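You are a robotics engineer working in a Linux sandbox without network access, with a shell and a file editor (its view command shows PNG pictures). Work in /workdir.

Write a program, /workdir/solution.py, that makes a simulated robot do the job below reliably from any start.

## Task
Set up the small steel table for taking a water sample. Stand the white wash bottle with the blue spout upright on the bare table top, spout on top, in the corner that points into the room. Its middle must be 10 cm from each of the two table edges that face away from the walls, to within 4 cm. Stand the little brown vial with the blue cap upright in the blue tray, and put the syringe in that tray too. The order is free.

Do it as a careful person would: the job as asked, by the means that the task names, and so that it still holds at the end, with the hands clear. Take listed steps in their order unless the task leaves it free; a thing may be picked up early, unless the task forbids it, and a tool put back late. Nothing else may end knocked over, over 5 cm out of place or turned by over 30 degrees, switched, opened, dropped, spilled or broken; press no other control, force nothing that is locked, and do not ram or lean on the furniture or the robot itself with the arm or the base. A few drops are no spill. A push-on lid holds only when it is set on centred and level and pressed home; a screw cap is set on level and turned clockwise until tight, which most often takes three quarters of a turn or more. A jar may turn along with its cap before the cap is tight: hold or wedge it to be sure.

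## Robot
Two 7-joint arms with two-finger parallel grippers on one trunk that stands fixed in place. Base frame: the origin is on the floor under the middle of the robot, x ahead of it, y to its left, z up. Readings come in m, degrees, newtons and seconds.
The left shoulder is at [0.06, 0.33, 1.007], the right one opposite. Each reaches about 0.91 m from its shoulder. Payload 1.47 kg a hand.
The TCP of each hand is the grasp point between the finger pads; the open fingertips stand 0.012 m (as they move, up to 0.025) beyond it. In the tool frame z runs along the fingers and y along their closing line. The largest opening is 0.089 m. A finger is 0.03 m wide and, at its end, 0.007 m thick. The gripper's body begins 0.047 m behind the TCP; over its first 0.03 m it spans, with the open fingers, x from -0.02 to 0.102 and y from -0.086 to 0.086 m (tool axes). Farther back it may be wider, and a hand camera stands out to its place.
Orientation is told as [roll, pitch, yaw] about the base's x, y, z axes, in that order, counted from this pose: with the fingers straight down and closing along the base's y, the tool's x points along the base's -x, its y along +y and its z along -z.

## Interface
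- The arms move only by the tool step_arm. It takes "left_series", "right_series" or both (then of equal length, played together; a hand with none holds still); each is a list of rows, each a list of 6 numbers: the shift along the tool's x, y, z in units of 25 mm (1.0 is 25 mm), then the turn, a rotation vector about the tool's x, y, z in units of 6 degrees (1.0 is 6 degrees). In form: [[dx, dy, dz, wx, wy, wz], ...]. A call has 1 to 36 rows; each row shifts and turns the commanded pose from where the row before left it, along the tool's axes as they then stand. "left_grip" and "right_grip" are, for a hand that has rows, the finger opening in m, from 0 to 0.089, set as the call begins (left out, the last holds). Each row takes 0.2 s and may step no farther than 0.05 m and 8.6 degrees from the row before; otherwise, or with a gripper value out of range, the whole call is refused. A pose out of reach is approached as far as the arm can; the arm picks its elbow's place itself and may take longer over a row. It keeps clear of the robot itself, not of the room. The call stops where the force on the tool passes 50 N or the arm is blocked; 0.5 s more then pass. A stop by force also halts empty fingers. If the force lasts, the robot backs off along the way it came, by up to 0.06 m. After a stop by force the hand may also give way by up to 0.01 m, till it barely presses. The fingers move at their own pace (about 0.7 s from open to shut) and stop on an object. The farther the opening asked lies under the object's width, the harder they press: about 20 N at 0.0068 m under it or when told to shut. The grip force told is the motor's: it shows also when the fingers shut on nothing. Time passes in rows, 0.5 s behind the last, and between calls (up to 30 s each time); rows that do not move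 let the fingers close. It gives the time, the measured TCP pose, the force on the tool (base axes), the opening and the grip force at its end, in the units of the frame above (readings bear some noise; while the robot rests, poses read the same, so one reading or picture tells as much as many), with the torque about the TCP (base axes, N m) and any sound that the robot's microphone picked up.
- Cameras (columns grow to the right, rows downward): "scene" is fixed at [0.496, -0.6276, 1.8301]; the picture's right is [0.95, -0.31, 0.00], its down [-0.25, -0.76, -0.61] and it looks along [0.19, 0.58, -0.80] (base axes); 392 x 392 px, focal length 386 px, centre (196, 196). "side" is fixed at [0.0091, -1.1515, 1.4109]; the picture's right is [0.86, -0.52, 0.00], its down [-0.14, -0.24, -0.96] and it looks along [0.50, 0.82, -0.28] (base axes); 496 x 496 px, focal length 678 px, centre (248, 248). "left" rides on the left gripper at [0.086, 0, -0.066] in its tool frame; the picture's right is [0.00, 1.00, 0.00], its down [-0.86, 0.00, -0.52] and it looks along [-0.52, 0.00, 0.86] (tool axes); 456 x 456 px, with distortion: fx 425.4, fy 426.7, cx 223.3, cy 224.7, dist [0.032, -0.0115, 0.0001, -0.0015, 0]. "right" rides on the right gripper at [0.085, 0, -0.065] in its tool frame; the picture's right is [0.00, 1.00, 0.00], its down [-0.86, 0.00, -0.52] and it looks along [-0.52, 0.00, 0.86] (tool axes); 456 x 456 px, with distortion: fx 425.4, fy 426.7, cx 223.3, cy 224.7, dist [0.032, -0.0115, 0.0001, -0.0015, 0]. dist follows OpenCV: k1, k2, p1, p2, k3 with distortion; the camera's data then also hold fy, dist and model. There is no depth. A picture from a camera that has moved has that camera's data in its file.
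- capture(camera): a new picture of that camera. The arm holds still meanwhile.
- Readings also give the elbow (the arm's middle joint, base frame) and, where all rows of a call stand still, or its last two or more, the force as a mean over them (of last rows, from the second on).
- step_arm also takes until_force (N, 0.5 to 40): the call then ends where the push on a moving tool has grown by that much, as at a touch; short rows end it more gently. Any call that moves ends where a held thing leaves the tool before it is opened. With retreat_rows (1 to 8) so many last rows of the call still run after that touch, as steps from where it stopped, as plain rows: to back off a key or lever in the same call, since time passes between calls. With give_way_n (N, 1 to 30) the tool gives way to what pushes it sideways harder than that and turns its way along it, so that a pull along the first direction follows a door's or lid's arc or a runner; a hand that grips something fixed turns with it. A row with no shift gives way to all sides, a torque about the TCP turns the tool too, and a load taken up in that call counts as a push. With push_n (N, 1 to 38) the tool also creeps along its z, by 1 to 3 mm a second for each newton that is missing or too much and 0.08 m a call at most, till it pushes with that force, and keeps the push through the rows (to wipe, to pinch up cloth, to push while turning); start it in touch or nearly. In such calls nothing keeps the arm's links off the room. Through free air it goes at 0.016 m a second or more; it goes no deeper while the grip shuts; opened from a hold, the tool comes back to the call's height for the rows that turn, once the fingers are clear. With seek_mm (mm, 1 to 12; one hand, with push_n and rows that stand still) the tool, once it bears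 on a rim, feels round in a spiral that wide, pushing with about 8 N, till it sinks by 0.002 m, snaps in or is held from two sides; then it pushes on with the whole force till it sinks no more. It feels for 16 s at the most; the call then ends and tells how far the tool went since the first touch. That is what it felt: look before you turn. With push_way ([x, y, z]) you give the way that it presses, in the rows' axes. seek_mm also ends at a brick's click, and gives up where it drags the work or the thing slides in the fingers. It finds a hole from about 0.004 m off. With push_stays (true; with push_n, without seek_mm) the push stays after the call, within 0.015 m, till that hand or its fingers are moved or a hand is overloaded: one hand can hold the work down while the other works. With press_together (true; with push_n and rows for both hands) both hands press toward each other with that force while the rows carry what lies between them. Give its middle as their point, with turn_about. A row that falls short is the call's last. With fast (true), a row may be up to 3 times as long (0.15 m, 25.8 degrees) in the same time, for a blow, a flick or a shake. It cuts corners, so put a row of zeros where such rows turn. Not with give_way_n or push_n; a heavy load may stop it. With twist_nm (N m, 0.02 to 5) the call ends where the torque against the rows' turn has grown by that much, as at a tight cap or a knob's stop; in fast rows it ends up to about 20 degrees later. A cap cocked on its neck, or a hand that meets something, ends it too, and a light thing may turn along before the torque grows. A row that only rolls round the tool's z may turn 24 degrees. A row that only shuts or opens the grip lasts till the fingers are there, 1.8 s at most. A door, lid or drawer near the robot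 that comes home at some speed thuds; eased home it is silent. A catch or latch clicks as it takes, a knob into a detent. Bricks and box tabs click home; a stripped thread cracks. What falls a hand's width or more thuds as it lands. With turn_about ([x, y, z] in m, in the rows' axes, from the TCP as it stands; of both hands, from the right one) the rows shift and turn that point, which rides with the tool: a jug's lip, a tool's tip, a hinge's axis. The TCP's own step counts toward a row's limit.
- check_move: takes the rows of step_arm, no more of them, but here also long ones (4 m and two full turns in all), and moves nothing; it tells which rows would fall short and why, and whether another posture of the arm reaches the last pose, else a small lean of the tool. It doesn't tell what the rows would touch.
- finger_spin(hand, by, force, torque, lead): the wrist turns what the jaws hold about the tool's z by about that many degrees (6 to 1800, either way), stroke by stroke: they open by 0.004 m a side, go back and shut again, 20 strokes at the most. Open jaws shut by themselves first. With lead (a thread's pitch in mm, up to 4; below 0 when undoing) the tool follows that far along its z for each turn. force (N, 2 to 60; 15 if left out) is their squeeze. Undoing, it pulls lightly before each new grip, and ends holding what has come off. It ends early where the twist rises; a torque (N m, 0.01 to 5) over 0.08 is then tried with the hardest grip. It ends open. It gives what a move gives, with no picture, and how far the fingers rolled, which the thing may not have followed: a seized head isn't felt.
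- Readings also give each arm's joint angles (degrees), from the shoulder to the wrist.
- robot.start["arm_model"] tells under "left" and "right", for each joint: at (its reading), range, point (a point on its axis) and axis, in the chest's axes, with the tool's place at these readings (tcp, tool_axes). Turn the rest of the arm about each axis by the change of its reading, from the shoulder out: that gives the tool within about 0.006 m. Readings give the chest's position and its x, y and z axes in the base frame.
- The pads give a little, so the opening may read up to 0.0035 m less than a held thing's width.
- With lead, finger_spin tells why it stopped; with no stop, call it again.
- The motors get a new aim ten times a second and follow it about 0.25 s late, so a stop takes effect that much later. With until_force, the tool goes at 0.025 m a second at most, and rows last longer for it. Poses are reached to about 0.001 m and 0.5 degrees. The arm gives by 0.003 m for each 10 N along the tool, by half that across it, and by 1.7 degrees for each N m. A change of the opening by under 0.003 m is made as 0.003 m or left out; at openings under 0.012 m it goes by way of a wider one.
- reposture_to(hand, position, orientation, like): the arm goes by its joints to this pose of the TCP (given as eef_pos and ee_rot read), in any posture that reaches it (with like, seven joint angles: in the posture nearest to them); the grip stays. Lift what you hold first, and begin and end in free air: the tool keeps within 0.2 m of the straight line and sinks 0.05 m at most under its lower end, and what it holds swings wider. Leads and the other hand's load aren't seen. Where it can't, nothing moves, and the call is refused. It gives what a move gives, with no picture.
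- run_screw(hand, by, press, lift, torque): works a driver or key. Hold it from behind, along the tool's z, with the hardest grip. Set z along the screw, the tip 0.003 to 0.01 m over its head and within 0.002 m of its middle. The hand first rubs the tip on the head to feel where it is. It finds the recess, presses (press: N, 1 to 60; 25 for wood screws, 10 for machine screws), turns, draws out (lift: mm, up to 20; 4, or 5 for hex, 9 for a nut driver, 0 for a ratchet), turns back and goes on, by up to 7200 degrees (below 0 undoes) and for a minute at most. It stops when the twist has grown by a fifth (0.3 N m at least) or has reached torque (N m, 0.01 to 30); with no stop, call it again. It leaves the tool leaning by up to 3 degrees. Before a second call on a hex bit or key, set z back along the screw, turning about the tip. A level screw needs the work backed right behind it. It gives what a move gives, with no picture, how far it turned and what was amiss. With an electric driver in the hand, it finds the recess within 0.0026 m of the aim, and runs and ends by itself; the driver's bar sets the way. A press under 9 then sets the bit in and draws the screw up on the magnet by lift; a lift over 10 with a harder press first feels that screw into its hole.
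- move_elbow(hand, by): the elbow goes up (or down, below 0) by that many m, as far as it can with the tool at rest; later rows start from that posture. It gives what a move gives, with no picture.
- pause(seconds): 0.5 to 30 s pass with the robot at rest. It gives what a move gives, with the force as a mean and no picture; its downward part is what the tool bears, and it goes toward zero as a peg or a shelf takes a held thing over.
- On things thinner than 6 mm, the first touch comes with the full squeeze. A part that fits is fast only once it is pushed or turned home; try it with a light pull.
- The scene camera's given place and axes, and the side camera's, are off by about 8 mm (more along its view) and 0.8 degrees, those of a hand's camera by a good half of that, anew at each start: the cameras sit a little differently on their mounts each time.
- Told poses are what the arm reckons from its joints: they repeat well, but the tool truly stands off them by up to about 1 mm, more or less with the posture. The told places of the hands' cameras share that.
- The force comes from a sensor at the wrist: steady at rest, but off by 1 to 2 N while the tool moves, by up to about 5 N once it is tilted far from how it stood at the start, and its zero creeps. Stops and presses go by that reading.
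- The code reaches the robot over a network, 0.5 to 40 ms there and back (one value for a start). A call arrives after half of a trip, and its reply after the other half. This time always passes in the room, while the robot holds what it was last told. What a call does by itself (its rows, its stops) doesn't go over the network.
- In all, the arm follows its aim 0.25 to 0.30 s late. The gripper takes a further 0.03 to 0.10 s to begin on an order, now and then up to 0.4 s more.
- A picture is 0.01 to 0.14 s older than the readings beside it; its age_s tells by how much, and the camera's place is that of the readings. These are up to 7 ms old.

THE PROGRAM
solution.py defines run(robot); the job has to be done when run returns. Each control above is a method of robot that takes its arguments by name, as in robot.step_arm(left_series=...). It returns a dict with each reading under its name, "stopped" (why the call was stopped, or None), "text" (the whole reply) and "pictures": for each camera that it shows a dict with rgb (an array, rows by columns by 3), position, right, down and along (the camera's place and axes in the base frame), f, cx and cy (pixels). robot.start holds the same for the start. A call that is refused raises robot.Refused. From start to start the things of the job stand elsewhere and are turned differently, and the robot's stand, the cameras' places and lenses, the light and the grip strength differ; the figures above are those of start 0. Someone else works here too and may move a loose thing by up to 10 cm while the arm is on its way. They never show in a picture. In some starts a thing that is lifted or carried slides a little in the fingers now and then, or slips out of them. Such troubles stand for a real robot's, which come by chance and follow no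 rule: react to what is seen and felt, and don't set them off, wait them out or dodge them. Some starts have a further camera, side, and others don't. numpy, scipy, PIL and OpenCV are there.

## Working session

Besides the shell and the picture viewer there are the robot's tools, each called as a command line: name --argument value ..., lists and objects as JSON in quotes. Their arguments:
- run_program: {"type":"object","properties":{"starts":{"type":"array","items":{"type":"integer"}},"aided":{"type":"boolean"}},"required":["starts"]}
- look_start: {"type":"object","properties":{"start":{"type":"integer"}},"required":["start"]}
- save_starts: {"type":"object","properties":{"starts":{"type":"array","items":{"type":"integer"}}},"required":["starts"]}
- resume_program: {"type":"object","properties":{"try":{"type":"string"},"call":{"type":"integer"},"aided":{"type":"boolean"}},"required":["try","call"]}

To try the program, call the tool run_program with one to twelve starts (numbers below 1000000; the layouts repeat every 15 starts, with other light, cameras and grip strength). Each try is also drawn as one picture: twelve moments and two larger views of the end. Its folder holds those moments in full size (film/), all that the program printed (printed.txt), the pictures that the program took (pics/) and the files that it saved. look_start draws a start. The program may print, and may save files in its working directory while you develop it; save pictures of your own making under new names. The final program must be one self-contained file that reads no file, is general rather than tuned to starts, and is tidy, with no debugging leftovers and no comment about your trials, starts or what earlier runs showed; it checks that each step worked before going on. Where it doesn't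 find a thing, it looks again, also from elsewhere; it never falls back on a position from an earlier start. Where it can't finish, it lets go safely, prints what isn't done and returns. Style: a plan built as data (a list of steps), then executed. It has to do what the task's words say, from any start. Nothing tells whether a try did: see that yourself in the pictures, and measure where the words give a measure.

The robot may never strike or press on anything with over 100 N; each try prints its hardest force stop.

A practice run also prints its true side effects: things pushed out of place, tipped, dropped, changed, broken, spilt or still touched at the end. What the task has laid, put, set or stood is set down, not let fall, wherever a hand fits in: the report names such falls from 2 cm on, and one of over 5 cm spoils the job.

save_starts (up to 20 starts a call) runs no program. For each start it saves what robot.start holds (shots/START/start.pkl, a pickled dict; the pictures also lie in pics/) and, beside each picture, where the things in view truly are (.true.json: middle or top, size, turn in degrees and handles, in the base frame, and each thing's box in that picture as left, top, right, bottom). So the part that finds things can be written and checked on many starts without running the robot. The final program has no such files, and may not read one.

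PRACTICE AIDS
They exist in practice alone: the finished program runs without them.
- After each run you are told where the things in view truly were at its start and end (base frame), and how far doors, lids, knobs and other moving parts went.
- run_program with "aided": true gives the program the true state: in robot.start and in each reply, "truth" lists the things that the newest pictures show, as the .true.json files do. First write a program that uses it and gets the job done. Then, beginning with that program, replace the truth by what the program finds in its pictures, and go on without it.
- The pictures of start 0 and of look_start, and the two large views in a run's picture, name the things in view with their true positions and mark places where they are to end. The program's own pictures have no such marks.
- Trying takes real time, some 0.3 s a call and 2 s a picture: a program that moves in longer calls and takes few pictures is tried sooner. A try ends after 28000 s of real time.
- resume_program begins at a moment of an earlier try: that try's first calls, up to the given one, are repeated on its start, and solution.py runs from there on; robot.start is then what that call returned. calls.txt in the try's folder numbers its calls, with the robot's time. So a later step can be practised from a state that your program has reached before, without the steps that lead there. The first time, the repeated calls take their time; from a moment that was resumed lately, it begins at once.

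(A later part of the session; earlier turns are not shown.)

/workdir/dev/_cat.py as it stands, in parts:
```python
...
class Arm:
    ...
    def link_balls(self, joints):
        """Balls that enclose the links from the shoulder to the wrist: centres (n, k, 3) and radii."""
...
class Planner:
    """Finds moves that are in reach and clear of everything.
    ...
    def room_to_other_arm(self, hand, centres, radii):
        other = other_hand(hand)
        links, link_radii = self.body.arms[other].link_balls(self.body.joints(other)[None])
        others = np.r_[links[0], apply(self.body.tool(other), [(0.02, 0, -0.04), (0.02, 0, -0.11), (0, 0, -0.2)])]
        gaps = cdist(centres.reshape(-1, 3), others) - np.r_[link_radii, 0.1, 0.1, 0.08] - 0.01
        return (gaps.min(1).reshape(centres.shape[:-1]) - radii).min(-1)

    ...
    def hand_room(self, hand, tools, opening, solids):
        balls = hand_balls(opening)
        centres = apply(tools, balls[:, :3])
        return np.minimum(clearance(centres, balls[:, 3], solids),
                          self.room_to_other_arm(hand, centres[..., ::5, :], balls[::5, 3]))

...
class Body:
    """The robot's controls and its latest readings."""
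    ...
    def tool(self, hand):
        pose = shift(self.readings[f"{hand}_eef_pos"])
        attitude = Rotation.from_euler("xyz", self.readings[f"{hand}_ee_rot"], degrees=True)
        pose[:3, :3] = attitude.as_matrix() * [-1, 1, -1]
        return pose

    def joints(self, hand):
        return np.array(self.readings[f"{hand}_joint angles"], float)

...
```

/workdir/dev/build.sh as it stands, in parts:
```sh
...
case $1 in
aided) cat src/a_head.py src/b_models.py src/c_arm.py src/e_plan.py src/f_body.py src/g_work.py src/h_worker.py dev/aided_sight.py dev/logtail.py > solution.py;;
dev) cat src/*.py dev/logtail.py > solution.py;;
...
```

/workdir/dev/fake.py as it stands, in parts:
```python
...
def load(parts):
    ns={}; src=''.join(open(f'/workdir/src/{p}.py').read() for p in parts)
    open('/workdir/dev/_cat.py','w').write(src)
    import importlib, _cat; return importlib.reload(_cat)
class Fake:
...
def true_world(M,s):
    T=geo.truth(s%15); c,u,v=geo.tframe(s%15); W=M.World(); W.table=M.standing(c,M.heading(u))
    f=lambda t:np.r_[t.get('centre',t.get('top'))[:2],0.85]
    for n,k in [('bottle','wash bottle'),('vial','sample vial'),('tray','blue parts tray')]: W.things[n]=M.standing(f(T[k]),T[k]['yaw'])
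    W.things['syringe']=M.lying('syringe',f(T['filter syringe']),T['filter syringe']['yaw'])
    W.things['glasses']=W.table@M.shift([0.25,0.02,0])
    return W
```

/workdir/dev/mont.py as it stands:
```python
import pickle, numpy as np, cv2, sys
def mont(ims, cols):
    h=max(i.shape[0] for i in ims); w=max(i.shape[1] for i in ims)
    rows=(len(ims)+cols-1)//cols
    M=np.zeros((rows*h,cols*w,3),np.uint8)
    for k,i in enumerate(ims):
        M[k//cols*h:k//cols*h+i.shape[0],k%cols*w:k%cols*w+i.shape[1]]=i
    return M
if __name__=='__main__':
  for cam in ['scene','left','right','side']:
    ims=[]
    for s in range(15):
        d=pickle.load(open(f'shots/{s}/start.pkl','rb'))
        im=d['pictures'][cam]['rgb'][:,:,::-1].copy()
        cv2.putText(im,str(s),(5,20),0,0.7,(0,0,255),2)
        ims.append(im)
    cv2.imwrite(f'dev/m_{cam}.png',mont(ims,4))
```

```bash
cd /workdir; for s in 2 9 11 12; do echo == $s; grep -v "^    #.*_grip': 0.089" runs/007_start$s/printed.txt | cut -c1-130 | sed -n '5,42p' | grep -v "until_force': 8"; done
```

```text
== 2
      truth glasses [0.931, -0.193, 0.872] 135.0 0 [0.847, 0.897]
TRANSFER syringe tray right 0.6 tilt 20.0
    #24 t32.9 right {'right_grip': 0.046} w 0.0459 g 0.1 F [0.1, -0.2, -0.1]  
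    #36 t43.7 right {'right_grip': 0.0} w 0.0158 g 26.1 F [-0.2, -0.3, 0.1]  
      truth syringe [0.626, 0.159, 0.951] 57.0 0 [0.94, 0.962]
      truth syringe [0.753, -0.007, 0.952] 31.0 1 [0.941, 0.964]
    #44 t54.5 right {'until_force': 3.0} w 0.0158 g 25.1 F [-0.2, -0.4, 1.2] stopped in row 15 (right hand): the force on the tool
   touch at [-0.      0.0007  0.0009]
      truth syringe [0.751, -0.006, 0.865] 30.0 1 [0.854, 0.876]
    #46 t55.7 right {'right_grip': 0.046} w 0.0459 g 0.2 F [0.0, -0.2, 0.2]  
      truth syringe [0.751, -0.006, 0.865] 30.0 0 [0.854, 0.876]
TRANSFER vial tray left 1.1 tilt 20.0
    #55 t68.8 left {'left_grip': 0.056999999999999995} w 0.0568 g 0.0 F [0.5, -0.3, -0.3]  
    #66 t78.1 left {'left_grip': 0.0} w 0.0261 g 25.7 F [0.3, 0.0, 0.4]  
      truth vial [0.491, -0.105, 0.968] 97.0 2 [0.937, 0.999]
      truth vial [0.731, 0.043, 0.962] 75.0 1 [0.932, 0.993]
    #74 t88.4 left {'until_force': 3.0} w 0.0264 g 25.9 F [0.2, 0.1, 0.6] stopped in row 8 (left hand): the force on the tool chan
   touch at [ 0.0005 -0.0013  0.0103]
      truth vial [0.731, 0.042, 0.884] 75.0 1 [0.854, 0.915]
    #76 t89.6 left {'left_grip': 0.056999999999999995} w 0.0571 g 0.1 F [0.5, 0.0, 0.2]  
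      truth vial [0.731, 0.042, 0.884] 75.0 0 [0.854, 0.914]
TRANSFER bottle corner right 0.67 tilt 80.0
    #85 t100.3 right {'right_grip': 0.076} w 0.0759 g 0.0 F [0.0, -0.2, 0.2]  
    #98 t112.6 right {'right_grip': 0.0} w 0.0452 g 25.5 F [-0.8, 0.0, 0.3]  
      truth bottle [0.7, -0.232, 0.965] -42.0 0 [0.85, 1.08]
    #102 t114.4 right {} w 0.0076 g 26.0 F [-0.5, -0.6, 0.3] stopped in row 1 (right hand): the held thing left the tool; the comm
      truth bottle [0.699, -0.232, 0.965] -41.0 0 [0.85, 1.08]
SETBACK the right hand didn't get there: stopped in row 1 (right hand): the held thing left the tool; the commanded pose is now th
    #108 t117.6 right {'right_grip': 0.076} w 0.0759 g 0.1 F [-0.8, -1.0, 0.2]  
      truth bottle [0.699, -0.231, 0.965] -41.0 0 [0.85, 1.08]
TRANSFER bottle corner right 0.45 tilt 70.0
    #117 t129.5 right {'right_grip': 0.076} w 0.0759 g 0.0 F [-0.1, -0.1, 0.1]  
    #130 t141.8 right {'right_grip': 0.0} w 0.0452 g 26.2 F [-0.6, -0.2, 0.3]  
      truth bottle [0.699, -0.233, 0.978] -41.0 0 [0.863, 1.093]
== 9
      truth glasses [0.666, -0.795, 0.872] 90.0 0 [0.847, 0.897]
TRANSFER syringe tray right 0.21 tilt 10.0
    #29 t40.9 right {'right_grip': 0.046} w 0.0461 g 0.1 F [0.0, 0.0, 0.2]  
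    #42 t56.5 right {'right_grip': 0.0} w 0.016 g 28.1 F [0.0, -0.3, 0.0]  
      truth syringe [0.752, -0.276, 0.952] 130.0 0 [0.941, 0.963]
      truth syringe [0.553, -0.465, 0.952] 165.0 1 [0.94, 0.964]
    #50 t67.7 right {'until_force': 3.0} w 0.016 g 28.1 F [0.0, -0.4, 0.1] stopped in row 13 (right hand): the force on the tool c
   touch at [0.0008 0.0004 0.0004]
      truth syringe [0.555, -0.464, 0.865] 165.0 0 [0.854, 0.876]
    #52 t68.7 right {'right_grip': 0.046} w 0.0456 g 0.0 F [-0.2, -0.3, 0.0]  
TRANSFER vial tray right 0.35 tilt 0.0
    #61 t81.6 right {'right_grip': 0.056999999999999995} w 0.0564 g 0.0 F [-0.2, 0.2, -0.3]  
    #74 t94.0 right {'right_grip': 0.0} w 0.0264 g 27.8 F [-0.1, 0.0, -0.1]  
      truth vial [0.346, -0.256, 0.965] 83.0 0 [0.935, 0.995]
      truth vial [0.548, -0.547, 0.966] 33.0 1 [0.936, 0.996]
    #82 t105.7 right {'until_force': 3.0} w 0.0264 g 27.7 F [-0.3, 0.1, 0.4] stopped in row 12 (right hand): the force on the tool
   touch at [-0.0003  0.0006  0.0038]
      truth vial [0.548, -0.546, 0.884] 33.0 1 [0.854, 0.914]
    #84 t106.9 right {'right_grip': 0.056999999999999995} w 0.0571 g 0.1 F [-0.4, 0.1, -0.2]  
      truth vial [0.548, -0.546, 0.884] 34.0 0 [0.854, 0.914]
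TRANSFER bottle corner left 1.18 tilt 80.0
    #93 t119.3 left {'left_grip': 0.076} w 0.076 g 0.1 F [0.3, 0.3, -0.4]  
SETBACK the left hand didn't get there: it fell short
    #106 t130.7 left {'left_grip': 0.076} w 0.076 g 0.0 F [-2.0, 0.8, 1.7]  
TRANSFER bottle corner left 1.18 tilt 80.0
    #115 t144.4 left {'left_grip': 0.076} w 0.076 g 0.1 F [0.5, 0.0, -0.4]  
SETBACK the left hand didn't get there: it fell short
    #128 t154.1 left {'left_grip': 0.076} w 0.076 g 0.1 F [-1.8, 0.7, 2.1]  
TRANSFER bottle corner left 1.18 tilt 80.0
    #137 t166.8 left {'left_grip': 0.076} w 0.076 g 0.0 F [0.0, 0.0, -0.6]  
SETBACK the left hand didn't get there: it fell short
    #150 t176.6 left {'left_grip': 0.076} w 0.076 g 0.0 F [-1.7, 0.6, 1.9]  
TRANSFER bottle corner left 1.18 tilt 80.0
    #159 t189.4 left {'left_grip': 0.076} w 0.076 g 0.2 F [0.3, 0.1, -0.5]  
SETBACK the left hand didn't get there: it fell short
    #172 t200.0 left {'left_grip': 0.076} w 0.076 g 0.0 F [-1.8, 0.6, 1.6]  
== 11
      truth glasses [1.057, -0.067, 0.872] 135.0 0 [0.847, 0.897]
TRANSFER syringe tray left 0.54 tilt 10.0
    #23 t31.5 left {'left_grip': 0.046} w 0.0464 g 0.0 F [-0.2, 0.0, -0.2]  
    #35 t43.5 left {'left_grip': 0.0} w 0.016 g 25.6 F [-0.3, 0.0, -0.2]  
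      truth syringe [0.669, 0.307, 0.952] -92.0 0 [0.941, 0.963]
    #39 t48.3 left {} w 0.0 g 18.7 F [-0.4, 0.0, -0.3] stopped in row 11 (left hand): the held thing left the tool; the commanded 
      truth syringe [0.638, 0.243, 0.861] -168.0 0 [0.85, 0.872]
SETBACK the left hand didn't get there: stopped in row 11 (left hand): the held thing left the tool; the commanded pose is now the
    #45 t51.0 left {'left_grip': 0.046} w 0.0456 g 0.0 F [-0.4, -0.2, -0.5]  
TRANSFER syringe tray left 1.69 tilt 10.0
    #53 t67.2 left {'left_grip': 0.034} w 0.0344 g 0.1 F [-0.2, -0.4, -0.3]  
      truth syringe [0.713, 0.281, 0.861] -167.0 0 [0.85, 0.872]
    #65 t77.2 left {'left_grip': 0.034} w 0.0344 g 0.1 F [-0.3, -0.2, -0.2]  
SETBACK the syringe has been moved
    #70 t81.5 left {'left_grip': 0.034} w 0.0344 g 0.1 F [-0.3, -0.3, -0.5]  
TRANSFER syringe tray left 1.87 tilt 20.0
    #78 t94.7 left {'left_grip': 0.034} w 0.034 g 0.1 F [-0.5, -0.2, 0.2]  
    #90 t105.8 left {'left_grip': 0.0} w 0.016 g 25.6 F [-0.4, -0.7, 1.2]  
      truth syringe [0.713, 0.281, 0.952] -167.0 4 [0.937, 0.968]
      truth syringe [0.791, 0.112, 0.951] 180.0 5 [0.935, 0.967]
      truth syringe [0.79, 0.112, 0.951] 180.0 5 [0.935, 0.967]
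    #98 t116.0 left {'until_force': 3.0} w 0.016 g 25.9 F [-1.0, 0.1, 1.6] stopped in row 13 (left hand): the force on the tool ch
   touch at [0.0011 0.0007 0.0038]
      truth syringe [0.792, 0.113, 0.87] -180.0 4 [0.854, 0.885]
    #100 t117.0 left {'left_grip': 0.034} w 0.0336 g 0.0 F [-0.3, 0.0, -0.1]  
      truth syringe [0.792, 0.113, 0.865] 180.0 0 [0.854, 0.876]
TRANSFER vial tray right 0.46 tilt 20.0
    #109 t131.1 right {'right_grip': 0.056999999999999995} w 0.0568 g 0.0 F [0.1, 0.0, 0.2]  
    #121 t142.7 right {'right_grip': 0.0} w 0.0264 g 25.6 F [0.4, -0.4, 0.2]  
      truth vial [0.468, 0.033, 0.969] -40.0 0 [0.939, 0.999]
      truth vial [0.702, 0.064, 0.97] -45.0 0 [0.94, 1.001]
    #129 t153.6 right {'until_force': 3.0} w 0.0264 g 26.0 F [0.5, -0.6, 0.9] stopped in row 14 (right hand): the force on the too
   touch at [0.0007 0.0002 0.0005]
      truth vial [0.703, 0.065, 0.884] -46.0 0 [0.854, 0.914]
== 12
      truth glasses [0.983, -0.039, 0.872] 135.0 0 [0.847, 0.897]
TRANSFER vial tray left 0.15 tilt 20.0
    #23 t39.3 left {'left_grip': 0.056999999999999995} w 0.057 g 0.2 F [-0.6, 0.0, 0.5]  
    #34 t48.8 left {'left_grip': 0.0} w 0.0262 g 28.0 F [-0.7, -0.4, 0.5]  
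      truth vial [0.529, 0.165, 0.971] 1.0 0 [0.941, 1.001]
      truth vial [0.772, 0.085, 0.97] 0.0 1 [0.94, 1.0]
      truth vial [0.773, 0.085, 0.97] 0.0 1 [0.94, 1.0]
    #42 t60.0 left {'until_force': 3.0} w 0.0262 g 27.3 F [-0.4, -0.8, 0.8] stopped in row 16 (left hand): the force on the tool c
   touch at [-0.0001 -0.0001 -0.001 ]
      truth vial [0.773, 0.085, 0.884] 0.0 0 [0.854, 0.914]
    #44 t61.0 left {'left_grip': 0.056999999999999995} w 0.0573 g 0.1 F [-0.4, -0.7, 0.5]  
TRANSFER bottle corner right 1.06 tilt 80.0
    #53 t74.2 right {'right_grip': 0.076} w 0.0762 g 0.0 F [-0.3, -0.1, -0.1]  
    #66 t87.2 right {'right_grip': 0.0} w 0.0461 g 27.7 F [-0.7, -1.2, 0.2]  
      truth bottle [0.882, -0.207, 0.965] -177.0 0 [0.85, 1.08]
      truth bottle [0.481, 0.055, 0.965] -150.0 0 [0.85, 1.08]
    #74 t96.2 right {'until_force': 3.0} w 0.0454 g 26.8 F [0.2, -0.9, -1.2] stopped in row 4 (right hand): the force on the tool 
   touch at [-0.0009  0.0006  0.0166]
      truth bottle [0.48, 0.058, 0.965] -149.0 0 [0.85, 1.08]
    #76 t97.4 right {'right_grip': 0.076} w 0.0755 g 0.1 F [-0.5, 0.1, -0.7]  
TRANSFER syringe table left 2.18 tilt 16.0
    #86 t121.2 left {'left_grip': 0.046} w 0.0461 g 0.1 F [-0.4, -0.4, 0.3]  
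    #98 t132.2 left {'left_grip': 0.0} w 0.0157 g 28.1 F [-0.2, 0.4, -0.2]  
      truth syringe [0.75, 0.37, 0.874] 140.0 2 [0.86, 0.887]
      truth syringe [0.751, 0.37, 0.873] 140.0 4 [0.858, 0.888]
      truth syringe [0.65, 0.256, 0.874] -119.0 4 [0.859, 0.889]
    #105 t140.2 left {'until_force': 3.0} w 0.0157 g 27.4 F [0.2, 0.9, -0.4] stopped in row 12 (left hand): the force on the tool 
   touch at [-0.0003  0.0003  0.0045]
      truth syringe [0.65, 0.256, 0.862] -119.0 1 [0.85, 0.875]
    #107 t141.4 left {'left_grip': 0.046} w 0.0464 g 0.1 F [0.2, 0.9, -0.6]  
      truth syringe [0.65, 0.256, 0.861] -120.0 0 [0.85, 0.872]
TRANSFER syringe tray left 2.22 tilt 30.0
    #116 t153.8 left {'left_grip': 0.046} w 0.0454 g 0.0 F [-0.3, -0.1, 0.2]  
    #128 t164.5 left {'left_grip': 0.0} w 0.016 g 27.8 F [0.4, 1.0, -0.7]  
```

```bash
cd /workdir && python3 - <<'EOF'
import pickle,numpy as np
np.set_printoptions(precision=3,suppress=True,linewidth=200)
L=pickle.load(open('runs/007_start9/log.pkl','rb'))
for i in range(93,108):
    n,kw,r=L[i]
    if n=='capture': continue
    print(i,n,{k:(len(v) if 'series' in k else np.round(v,3).tolist() if k in('position','like') else v) for k,v in kw.items() if k!='orientation'},r['left_eef_pos'],r['left_ee_rot'],r['left_joint angles'],r['left_elbow'])
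    if i in (102,103,104,105): print(r['text'][:400])
print(L[0][2]['arm_model']['left']['range'])
EOF
```

```text
93 step_arm {'left_series': 1, 'left_grip': 0.076} [0.3, 0.3299, 1.3073] [0.0, 10.0, -179.7] [-0.1, -33.4, 0.1, 89.2, 0.0, 114.2, 0.3] [-0.0569, 0.3301, 1.2808]
94 reposture_to {'hand': 'left', 'position': [0.463, 0.096, 1.379], 'like': [29.823, -21.777, 6.877, 92.448, -20.433, 63.78, 14.498]} [0.4631, 0.0962, 1.3795] [-16.7, 48.7, 148.2] [28.3, -22.0, 7.8, 92.6, -19.7, 63.5, 14.0] [0.002, 0.353, 1.298]
95 reposture_to {'hand': 'left', 'position': [0.477, -0.237, 1.305], 'like': [45.238, 9.964, 10.373, 83.827, -30.958, 22.348, 21.819]} [0.4766, -0.2377, 1.3047] [-22.8, 64.9, 111.6] [45.1, 10.0, 10.7, 83.7, -31.9, 22.7, 22.6] [0.1249, 0.2511, 1.287]
96 reposture_to {'hand': 'left', 'position': [0.264, -0.456, 1.15], 'like': [59.745, 39.838, 13.664, 75.713, -40.864, -16.646, 28.709]} [0.2643, -0.4562, 1.1496] [-0.1, 80.0, 97.3] [60.1, 39.5, 13.4, 76.5, -38.3, -16.8, 26.4] [0.162, 0.1279, 1.2009]
99 step_arm {'left_series': 3} [0.2629, -0.4567, 1.0738] [-0.6, 80.1, 96.0] [68.8, 44.5, -0.4, 80.0, -32.6, -28.2, 27.0] [0.148, 0.1041, 1.179]
102 step_arm {'left_series': 2} [0.2653, -0.464, 1.0641] [-0.5, 79.9, 96.6] [69.5, 46.7, -0.9, 77.7, -31.2, -27.7, 26.3] [0.148, 0.0971, 1.1701]
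time: 128.3
left_eef_pos: [0.2653, -0.464, 1.0641]
left_ee_rot: [-0.5, 79.9, 96.6]
left_wrist_force: [-2.0, 0.9, 2.2]
left_ft_torque: [0.29, 0.06, 0.23]
left_gripper_width: 0.076
left_finger_force: 0.1
left_joint angles: [69.5, 46.7, -0.9, 77.7, -31.2, -27.7, 26.3]
left_elbow: [0.148, 0.0971, 1.1701]
left hand out of reach, approached as far as the arm can: row 2 (row 2: the arm would meet the oth
103 pause {'seconds': 1.0} [0.2646, -0.4647, 1.0642] [-0.5, 80.0, 96.5] [69.5, 46.8, -0.9, 77.6, -31.2, -27.7, 26.3] [0.148, 0.097, 1.169]
time: 129.8
left_eef_pos: [0.2646, -0.4647, 1.0642]
left_ee_rot: [-0.5, 80.0, 96.5]
left_wrist_force: [-2.0, 0.9, 1.7]
left_mean force: [-1.97, 0.83, 1.72]
left_ft_torque: [0.22, 0.06, 0.22]
left_gripper_width: 0.076
left_finger_force: 0.0
left_joint angles: [69.5, 46.8, -0.9, 77.6, -31.2, -27.7, 26.3]
left_elbow: [0.148, 0.097, 1.169]
right_eef_pos: [0.0599, -0.63, 1.3067]
right_ee_rot: [0.1, 10.
106 step_arm {'left_series': 1, 'left_grip': 0.076} [0.2646, -0.4647, 1.0642] [-0.5, 80.0, 96.5] [69.5, 46.8, -0.9, 77.6, -31.2, -27.7, 26.3] [0.148, 0.097, 1.169]
107 step_arm {'left_series': 7} [0.259, -0.4201, 1.1164] [-0.4, 80.0, 96.6] [67.6, 33.7, 0.0, 90.5, -33.8, -27.9, 27.8] [0.139, 0.1389, 1.222]
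[[-175.0, 175.0], [-116.0, 118.0], [-175.0, 175.0], [-3.0, 181.0], [-175.0, 175.0], [-95.0, 178.0], [-175.0, 175.0]]
```

View /workdir/runs/007_start9/film.png

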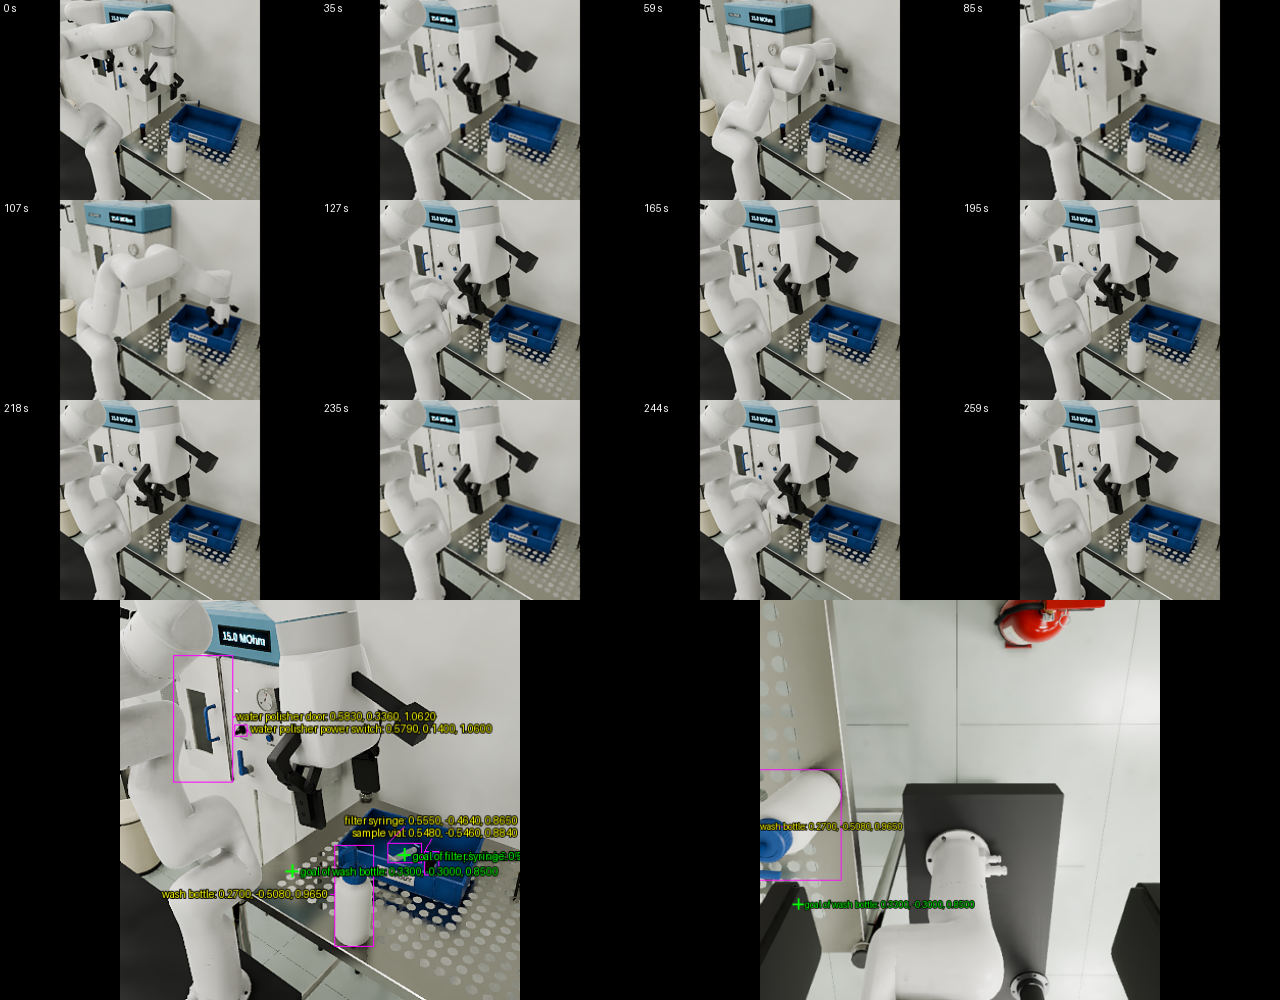

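```bash
cd /workdir/dev && cat > dbg.py <<'EOF'
from fake import *
M=load(['a_head','b_models','c_arm','e_plan','f_body','g_work'])
np.set_printoptions(precision=3,suppress=True,linewidth=200)
L=pickle.load(open('../runs/007_start9/log.pkl','rb'))
t=L[102][2]['text']; i=t.find('left hand out'); print(t[i:i+300])
R=Fake(M,9); B=M.Body(R); W=true_world(M,9); P=M.Planner(B,W)
for i in (99,102,191):
    B.readings=L[i][2]; q=B.joints('left')[None]
    c,r=B.arms['left'].link_balls(q); print(i,P.room_to_other_arm('left',c,r),P.hand_room('left',B.tool('left')[None],0.076,[]),B.joints('right'))
for s,i in ((1,37),(8,66)):
    L=pickle.load(open(f'../runs/007_start{s}/log.pkl','rb')); print(s,L[i][2]['left_joint angles'],L[i][2]['left_eef_pos'],L[i][2]['left_ee_rot'])
EOF
python3 dbg.py; grep -h -i -A6 "check_move" ../runs/00[345]*/printed.txt | head -30; grep -n "check_move" *.py ../runs/00[345]*/calls.txt | head
```

```text
left hand out of reach, approached as far as the arm can: row 2 (row 2: the arm would meet the other arm; short by 0.008 m and 0.0 degrees)
right_eef_pos: [0.0599, -0.63, 1.3067]
right_ee_rot: [0.1, 10.0, 90.1]
right_wrist_force: [-0.2, -0.3, 0.2]
right_ft_torque: [0.04, -0.02, 0.0]
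right_gripper_wi
99 [0.052] [0.034] [-90.5 -24.3   0.3  83.7   0.1 110.6  -0.2]
102 [0.044] [0.031] [-90.5 -24.4   0.3  83.7   0.1 110.6  -0.2]
191 [0.036] [0.03] [-90.3 -24.3   0.2  83.7   0.  110.6  -0.1]
1 [-10.3, 4.7, 37.9, 156.8, 17.3, -32.0, -10.8] [0.5197, 0.1511, 0.8989] [0.2, 50.3, 162.3]
8 [39.6, 26.9, 4.1, 104.3, 3.9, 19.3, -9.5] [0.5489, -0.1365, 0.9008] [0.1, 29.8, 131.0]
logtail.py:13:            elif name!='check_move':
../runs/003_start0/calls.txt:1:1 0.0 s check_move
../runs/003_start0/calls.txt:3:3 3.2 s check_move
../runs/003_start0/calls.txt:8:8 6.3 s check_move
../runs/003_start0/calls.txt:12:12 8.3 s check_move
../runs/003_start0/calls.txt:16:16 10.3 s check_move
../runs/003_start0/calls.txt:21:21 12.9 s check_move
../runs/005_start0/calls.txt:5:5 8.0 s check_move
```

```bash
cd /workdir && head -c 1500 runs/003_start0/printed.txt; echo ....; head -c 1500 runs/005_start0/printed.txt; cat dev/probe_base.py
```

```text
['Refused', 'start']
CHECK {'stopped': None, 'text': 'every row is in reach', 'every row is in reach': '', 'truth': [{'name': 'sample vial', 'centre': [0.616, -0.151, 0.88], 'size': [0.027, 0.027, 0.06], 'yaw': 45.0, 'tilt': 0, 'foot_top_z': [0.85, 0.91]}, {'name': 'blue parts tray', 'top': [0.816, -0.033, 0.854], 'size': [0.288, 0.188], 'yaw': 48.0}, {'name': 'filter syringe', 'centre': [0.575, 0.06, 0.861], 'size': [0.12, 0.032, 0.022], 'yaw': 74.0, 'tilt': 0, 'foot_top_z': [0.85, 0.872]}, {'name': 'wash bottle', 'centre': [0.645, -0.225, 0.965], 'size': [0.08, 0.072, 0.23], 'yaw': -37.0, 'tilt': 0, 'foot_top_z': [0.85, 1.08]}, {'name': 'service table', 'top': [0.785, -0.064, 0.85], 'size': [0.64, 0.5], 'yaw': 135.0}, {'name': 'water polisher flush button', 'centre': [0.433, 0.391, 1.06], 'handles': [[0.431, 0.388, 1.06]], 'moves':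 'slides', 'axis': [0.71, 0.71, 0.0], 'now': -0.0, 'shut_open': [0.0, 0.003]}, {'name': 'water polisher power switch', 'centre': [0.346, 0.473, 1.06], 'handles': [[0.341, 0.468, 1.06]], 'moves': 'turns', 'axis': [0.71, 0.71, 0.0], 'pivot': [0.354, 0.481, 1.06], 'now': 90.0, 'shut_open': [0.0, 90.0]}]}
right n 13 t 3.2 err [0.0006 0.0007 0.0002] 0.25 None [] [35.9, -25.9, -17.6, 91.6, -8.5, 113.3, -73.2] 3.62
time: 3.2
left_eef_pos: [0.3151, 0.0629, 1.2374]
left_ee_rot: [0.0, 0.0, 0.2]
left_wrist_force: [0.2, 0.0, 0.3]
left_ft_torque: [0.0, 0.03, 0.0]
left_gripper_width: 0.0887
left_finger_force: 0.1
left_joint angles: [42.1, -11.8, 3.3, 83.7, 0.7,....
rep [-30, -10, 0, 90, 0, 70, 0] [-28.7, -10.1, -1.2, 90.1, 0.0, 69.9, 0.0] 3.5 None time: 3.5 [-0.0002 -0.0005  0.0003]
rep [-10, 20, 0, 80, 0, 50, 0] [-9.9, 20.1, 0.0, 79.7, -0.3, 50.5, 0.3] 4.8 None time: 4.8 [-0.      0.0006  0.0001]
rep [-43.5, 26.0, 45.0, 78.6, -25.1, 53.7, 13.6] [-41.9, 25.3, 42.6, 78.7, -23.5, 53.4, 12.7] 6.4 None time: 6.4 [-0.0002 -0.0001 -0.0003]
rep [-10, 20, 0, 80, 0, 50, 0] [-9.8, 19.9, -0.2, 80.2, 0.1, 49.7, -0.3] 8.0 None time: 8.0 [-0.      0.0001  0.0001]
0.6592 right hand would fall short: row 1 (row 1: the arm is stretched; short by 0.012 m and 0.0 degrees; no clear posture reaches the last pose from here; it does with the tool turned by [-3.0, -15.0, 0.0] 
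import numpy as np, pickle, time
from scipy.spatial.transform import Rotation as Rot, Slerp
R0=np.diag([-1.,1,-1])
CAM=np.array([0.0855,0,-0.0655]); ALONG=np.array([-0.5165,0,0.8563])
class B:
    def __init__(s,robot): s.r=robot; s.last=robot.start; s.log=[]; s.truth={t['name']:t for t in robot.start.get('truth',[])}
    def pose(s,h):
        return np.array(s.last[h+'_eef_pos']), Rot.from_euler('xyz',s.last[h+'_ee_rot'],degrees=True).as_matrix()@R0
    def go(s,h,p,R,step=0.04,**kw):
        p0,Ra=s.pose(h); p=np.array(p,float)
        rv=Rot.from_matrix(Ra.T@R).as_rotvec()
        n=int(max(1,np.ceil(np.linalg.norm(p-p0)/step),np.ceil(np.degrees(np.linalg.norm(rv))/8)))
        rows=[];Rc=Ra
        for i in range(n):
            rows.append(list(Rc.T@(p-p0)/n/0.025)+list(np.degrees(rv/n)/6)); Rc=Rc@Rot.from_rotvec(rv/n).as_matrix()
        rows=[[float(x) for x in r] for r in rows]
        s.last=s.r.step_arm(**{h+'_series':rows},**kw)
        pp,RR=s.pose(h)
        print(h,'n',n,'t',s.last['time'],'err',np.round(pp-p,4),np.degrees(Rot.from_matrix(RR.T@R).magnitude()).round(2),s.last['stopped'],s.last[h+'_joint angles'],s.last[h+'_wrist_force'],s.last[h+'_gripper_width'],s.last[h+'_finger_force'])
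        s.log.append(s.last)
    def grip(s,h,w):
        s.last=s.r.step_arm(**{h+'_series':[[0]*6],h+'_grip':w}); print('grip',w,s.last[h+'_gripper_width'],s.last[h+'_finger_force'],s.last[h+'_wrist_force'],s.last['time'])
    def cap(s,c,tag=''):
        r=s.r.capture(camera=c); r=dict(r); r['tag']=tag; r['state']={k:v for k,v in s.last.items() if k not in('pictures','truth','text')}; s.log.append(r)
        s.truth.update({t['name']:t for t in r.get('truth',[])})
    def look(s,h,target,dist,R,tag=''):
        s.go(h,np.array(target)-R@(ALONG*dist+CAM),R); s.cap(h,tag)
def ori(az,tilt,spin=180):
    return Rot.from_euler('z',az,degrees=True).as_matrix()@Rot.from_euler('y',-tilt,degrees=True).as_matrix()@Rot.from_euler('z',spin,degrees=True).as_matrix()@R0
```

```bash
cd /workdir && python3 - <<'EOF'
import pickle,cv2,sys,numpy as np
sys.path.insert(0,'dev')
from mont import mont
ims=[]
for s in (1,4,9,12,14):
    d=pickle.load(open(f'shots/{s}/start.pkl','rb'))
    for c in ('scene','left','right'):
        im=cv2.resize(d['pictures'][c]['rgb'][:,:,::-1],(392,392),interpolation=cv2.INTER_AREA); cv2.putText(im,f'{s} {c}',(5,20),0,0.6,(0,0,255),2); ims.append(im)
M=np.hstack([np.vstack(ims[i*3:i*3+3]) for i in range(5)])
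cv2.imwrite('dev/v.png',M)
EOF
```

```text
(no output)
```

View /workdir/dev/v.png

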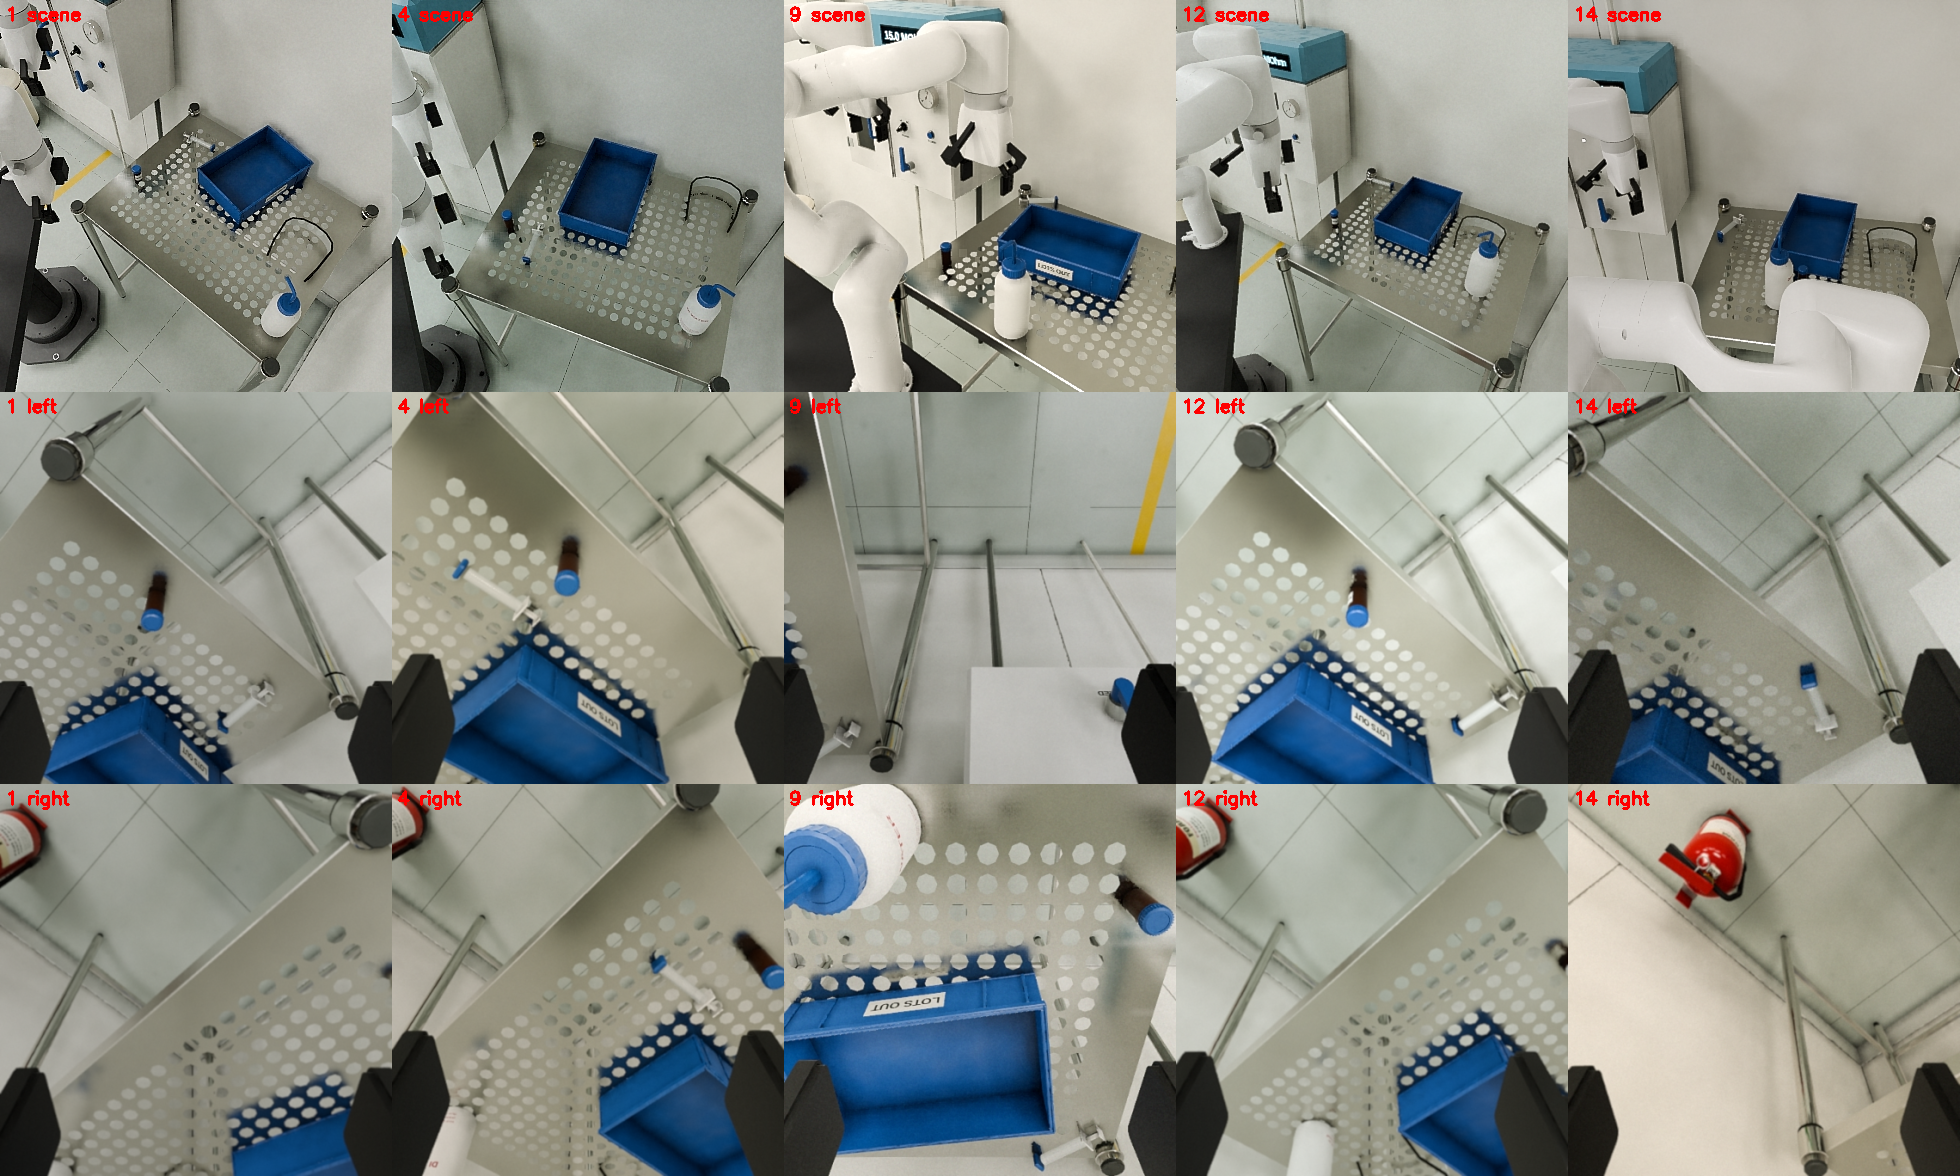

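```bash
cd /workdir && cat > dev/data.py <<'EOF'
import sys,pickle,glob,os,numpy as np
sys.path.insert(0,'/workdir/dev')
NAMES={'wash bottle':'bottle','sample vial':'vial','filter syringe':'syringe','blue parts tray':'tray','safety glasses':'glasses','service table':'table'}
def caps(run):
    L=pickle.load(open(f'/workdir/runs/{run}/log.pkl','rb')); out=[]; T={}
    for name,kw,r in L:
        if name in('start','capture'):
            now={NAMES[t['name']]:t for t in r.get('truth',[]) if t['name'] in NAMES}; T={**T,**now}
            st=r if name=='start' else r['state']
            for c,p in r['pictures'].items(): out.append(dict(n=r.get('call',0),cam=c,pic=p,state=st,truth=T,now=now,run=run))
    return out
AIDED=['006_start0']+[f'007_start{i}' for i in range(1,13)]
EOF
python3 - <<'EOF'
import sys; sys.path.insert(0,'/workdir/dev')
from data import *; import geo,cv2
from mont import mont
np.set_printoptions(precision=4,suppress=True,linewidth=200)
ims=[]
for run in AIDED[:4]:
    C=caps(run)
    for h in('left','right'):
        c=[c for c in C if c['cam']==h]
        p,R=geo.tool(c[2]['state'],h); P=c[2]['pic']
        print(run,h,(P['position']-p)@R,P['along']@R,P['right']@R,P['f'],P['fy'],P['cx'],P['cy'],P['dist'],P.get('age_s'))
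        if run in AIDED[:2] and h=='left' or run==AIDED[2] and h=='right':
          for w in (0.089,0.057,0.046):
            k=[x for x in c if abs(x['state'][h+'_gripper_width']-w)<0.002]
            if k:
                im=k[1 if len(k)>1 else 0]['pic']['rgb'][250:,:,::-1]; im=(255*(im/255.)**0.5).astype(np.uint8); ims.append(cv2.resize(im,None,fx=2,fy=2,interpolation=cv2.INTER_CUBIC))
cv2.imwrite('/workdir/dev/v.png',mont(ims[:6],2))
EOF
```

```text
006_start0 left [ 0.0865 -0.0003 -0.066 ] [-0.5169 -0.0005  0.856 ] [0.0012 1.0001 0.0012] 425.4 426.7 223.3 224.7 [ 0.032  -0.0115  0.0001 -0.0015  0.    ] 0.015
006_start0 right [ 0.0858  0.0008 -0.0638] [-0.5178 -0.0016  0.8555] [0.0007 1.0001 0.0022] 425.4 426.7 223.3 224.7 [ 0.032  -0.0115  0.0001 -0.0015  0.    ] 0.027
007_start1 left [ 0.0862 -0.0001 -0.0663] [-0.5165 -0.0002  0.8563] [-0.0006  1.     -0.0001] 425.4 426.7 223.3 224.7 [ 0.032  -0.0115  0.0001 -0.0015  0.    ] 0.036
007_start1 right [ 0.0867  0.0003 -0.0651] [-0.5166  0.0003  0.8562] [-0.0006  1.     -0.0007] 425.4 426.7 223.3 224.7 [ 0.032  -0.0115  0.0001 -0.0015  0.    ] 0.032
007_start2 left [ 0.0866  0.0002 -0.0663] [-0.5176 -0.0015  0.8556] [0.0006 1.     0.0021] 425.4 426.7 223.3 224.7 [ 0.032  -0.0115  0.0001 -0.0015  0.    ] 0.045
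007_start2 right [ 0.0854 -0.001  -0.0666] [-0.5178  0.      0.8556] [0.0002 1.     0.    ] 425.4 426.7 223.3 224.7 [ 0.032  -0.0115  0.0001 -0.0015  0.    ] 0.031
007_start3 left [ 0.0868 -0.0001 -0.066 ] [-0.5188 -0.0003  0.8549] [0.0002 1.     0.0005] 425.4 426.7 223.3 224.7 [ 0.032  -0.0115  0.0001 -0.0015  0.    ] 0.134
007_start3 right [ 0.0857  0.0008 -0.067 ] [-0.518  -0.0011  0.8554] [-0.0006  1.0001  0.0009] 425.4 426.7 223.3 224.7 [ 0.032  -0.0115  0.0001 -0.0015  0.    ] 0.129
```

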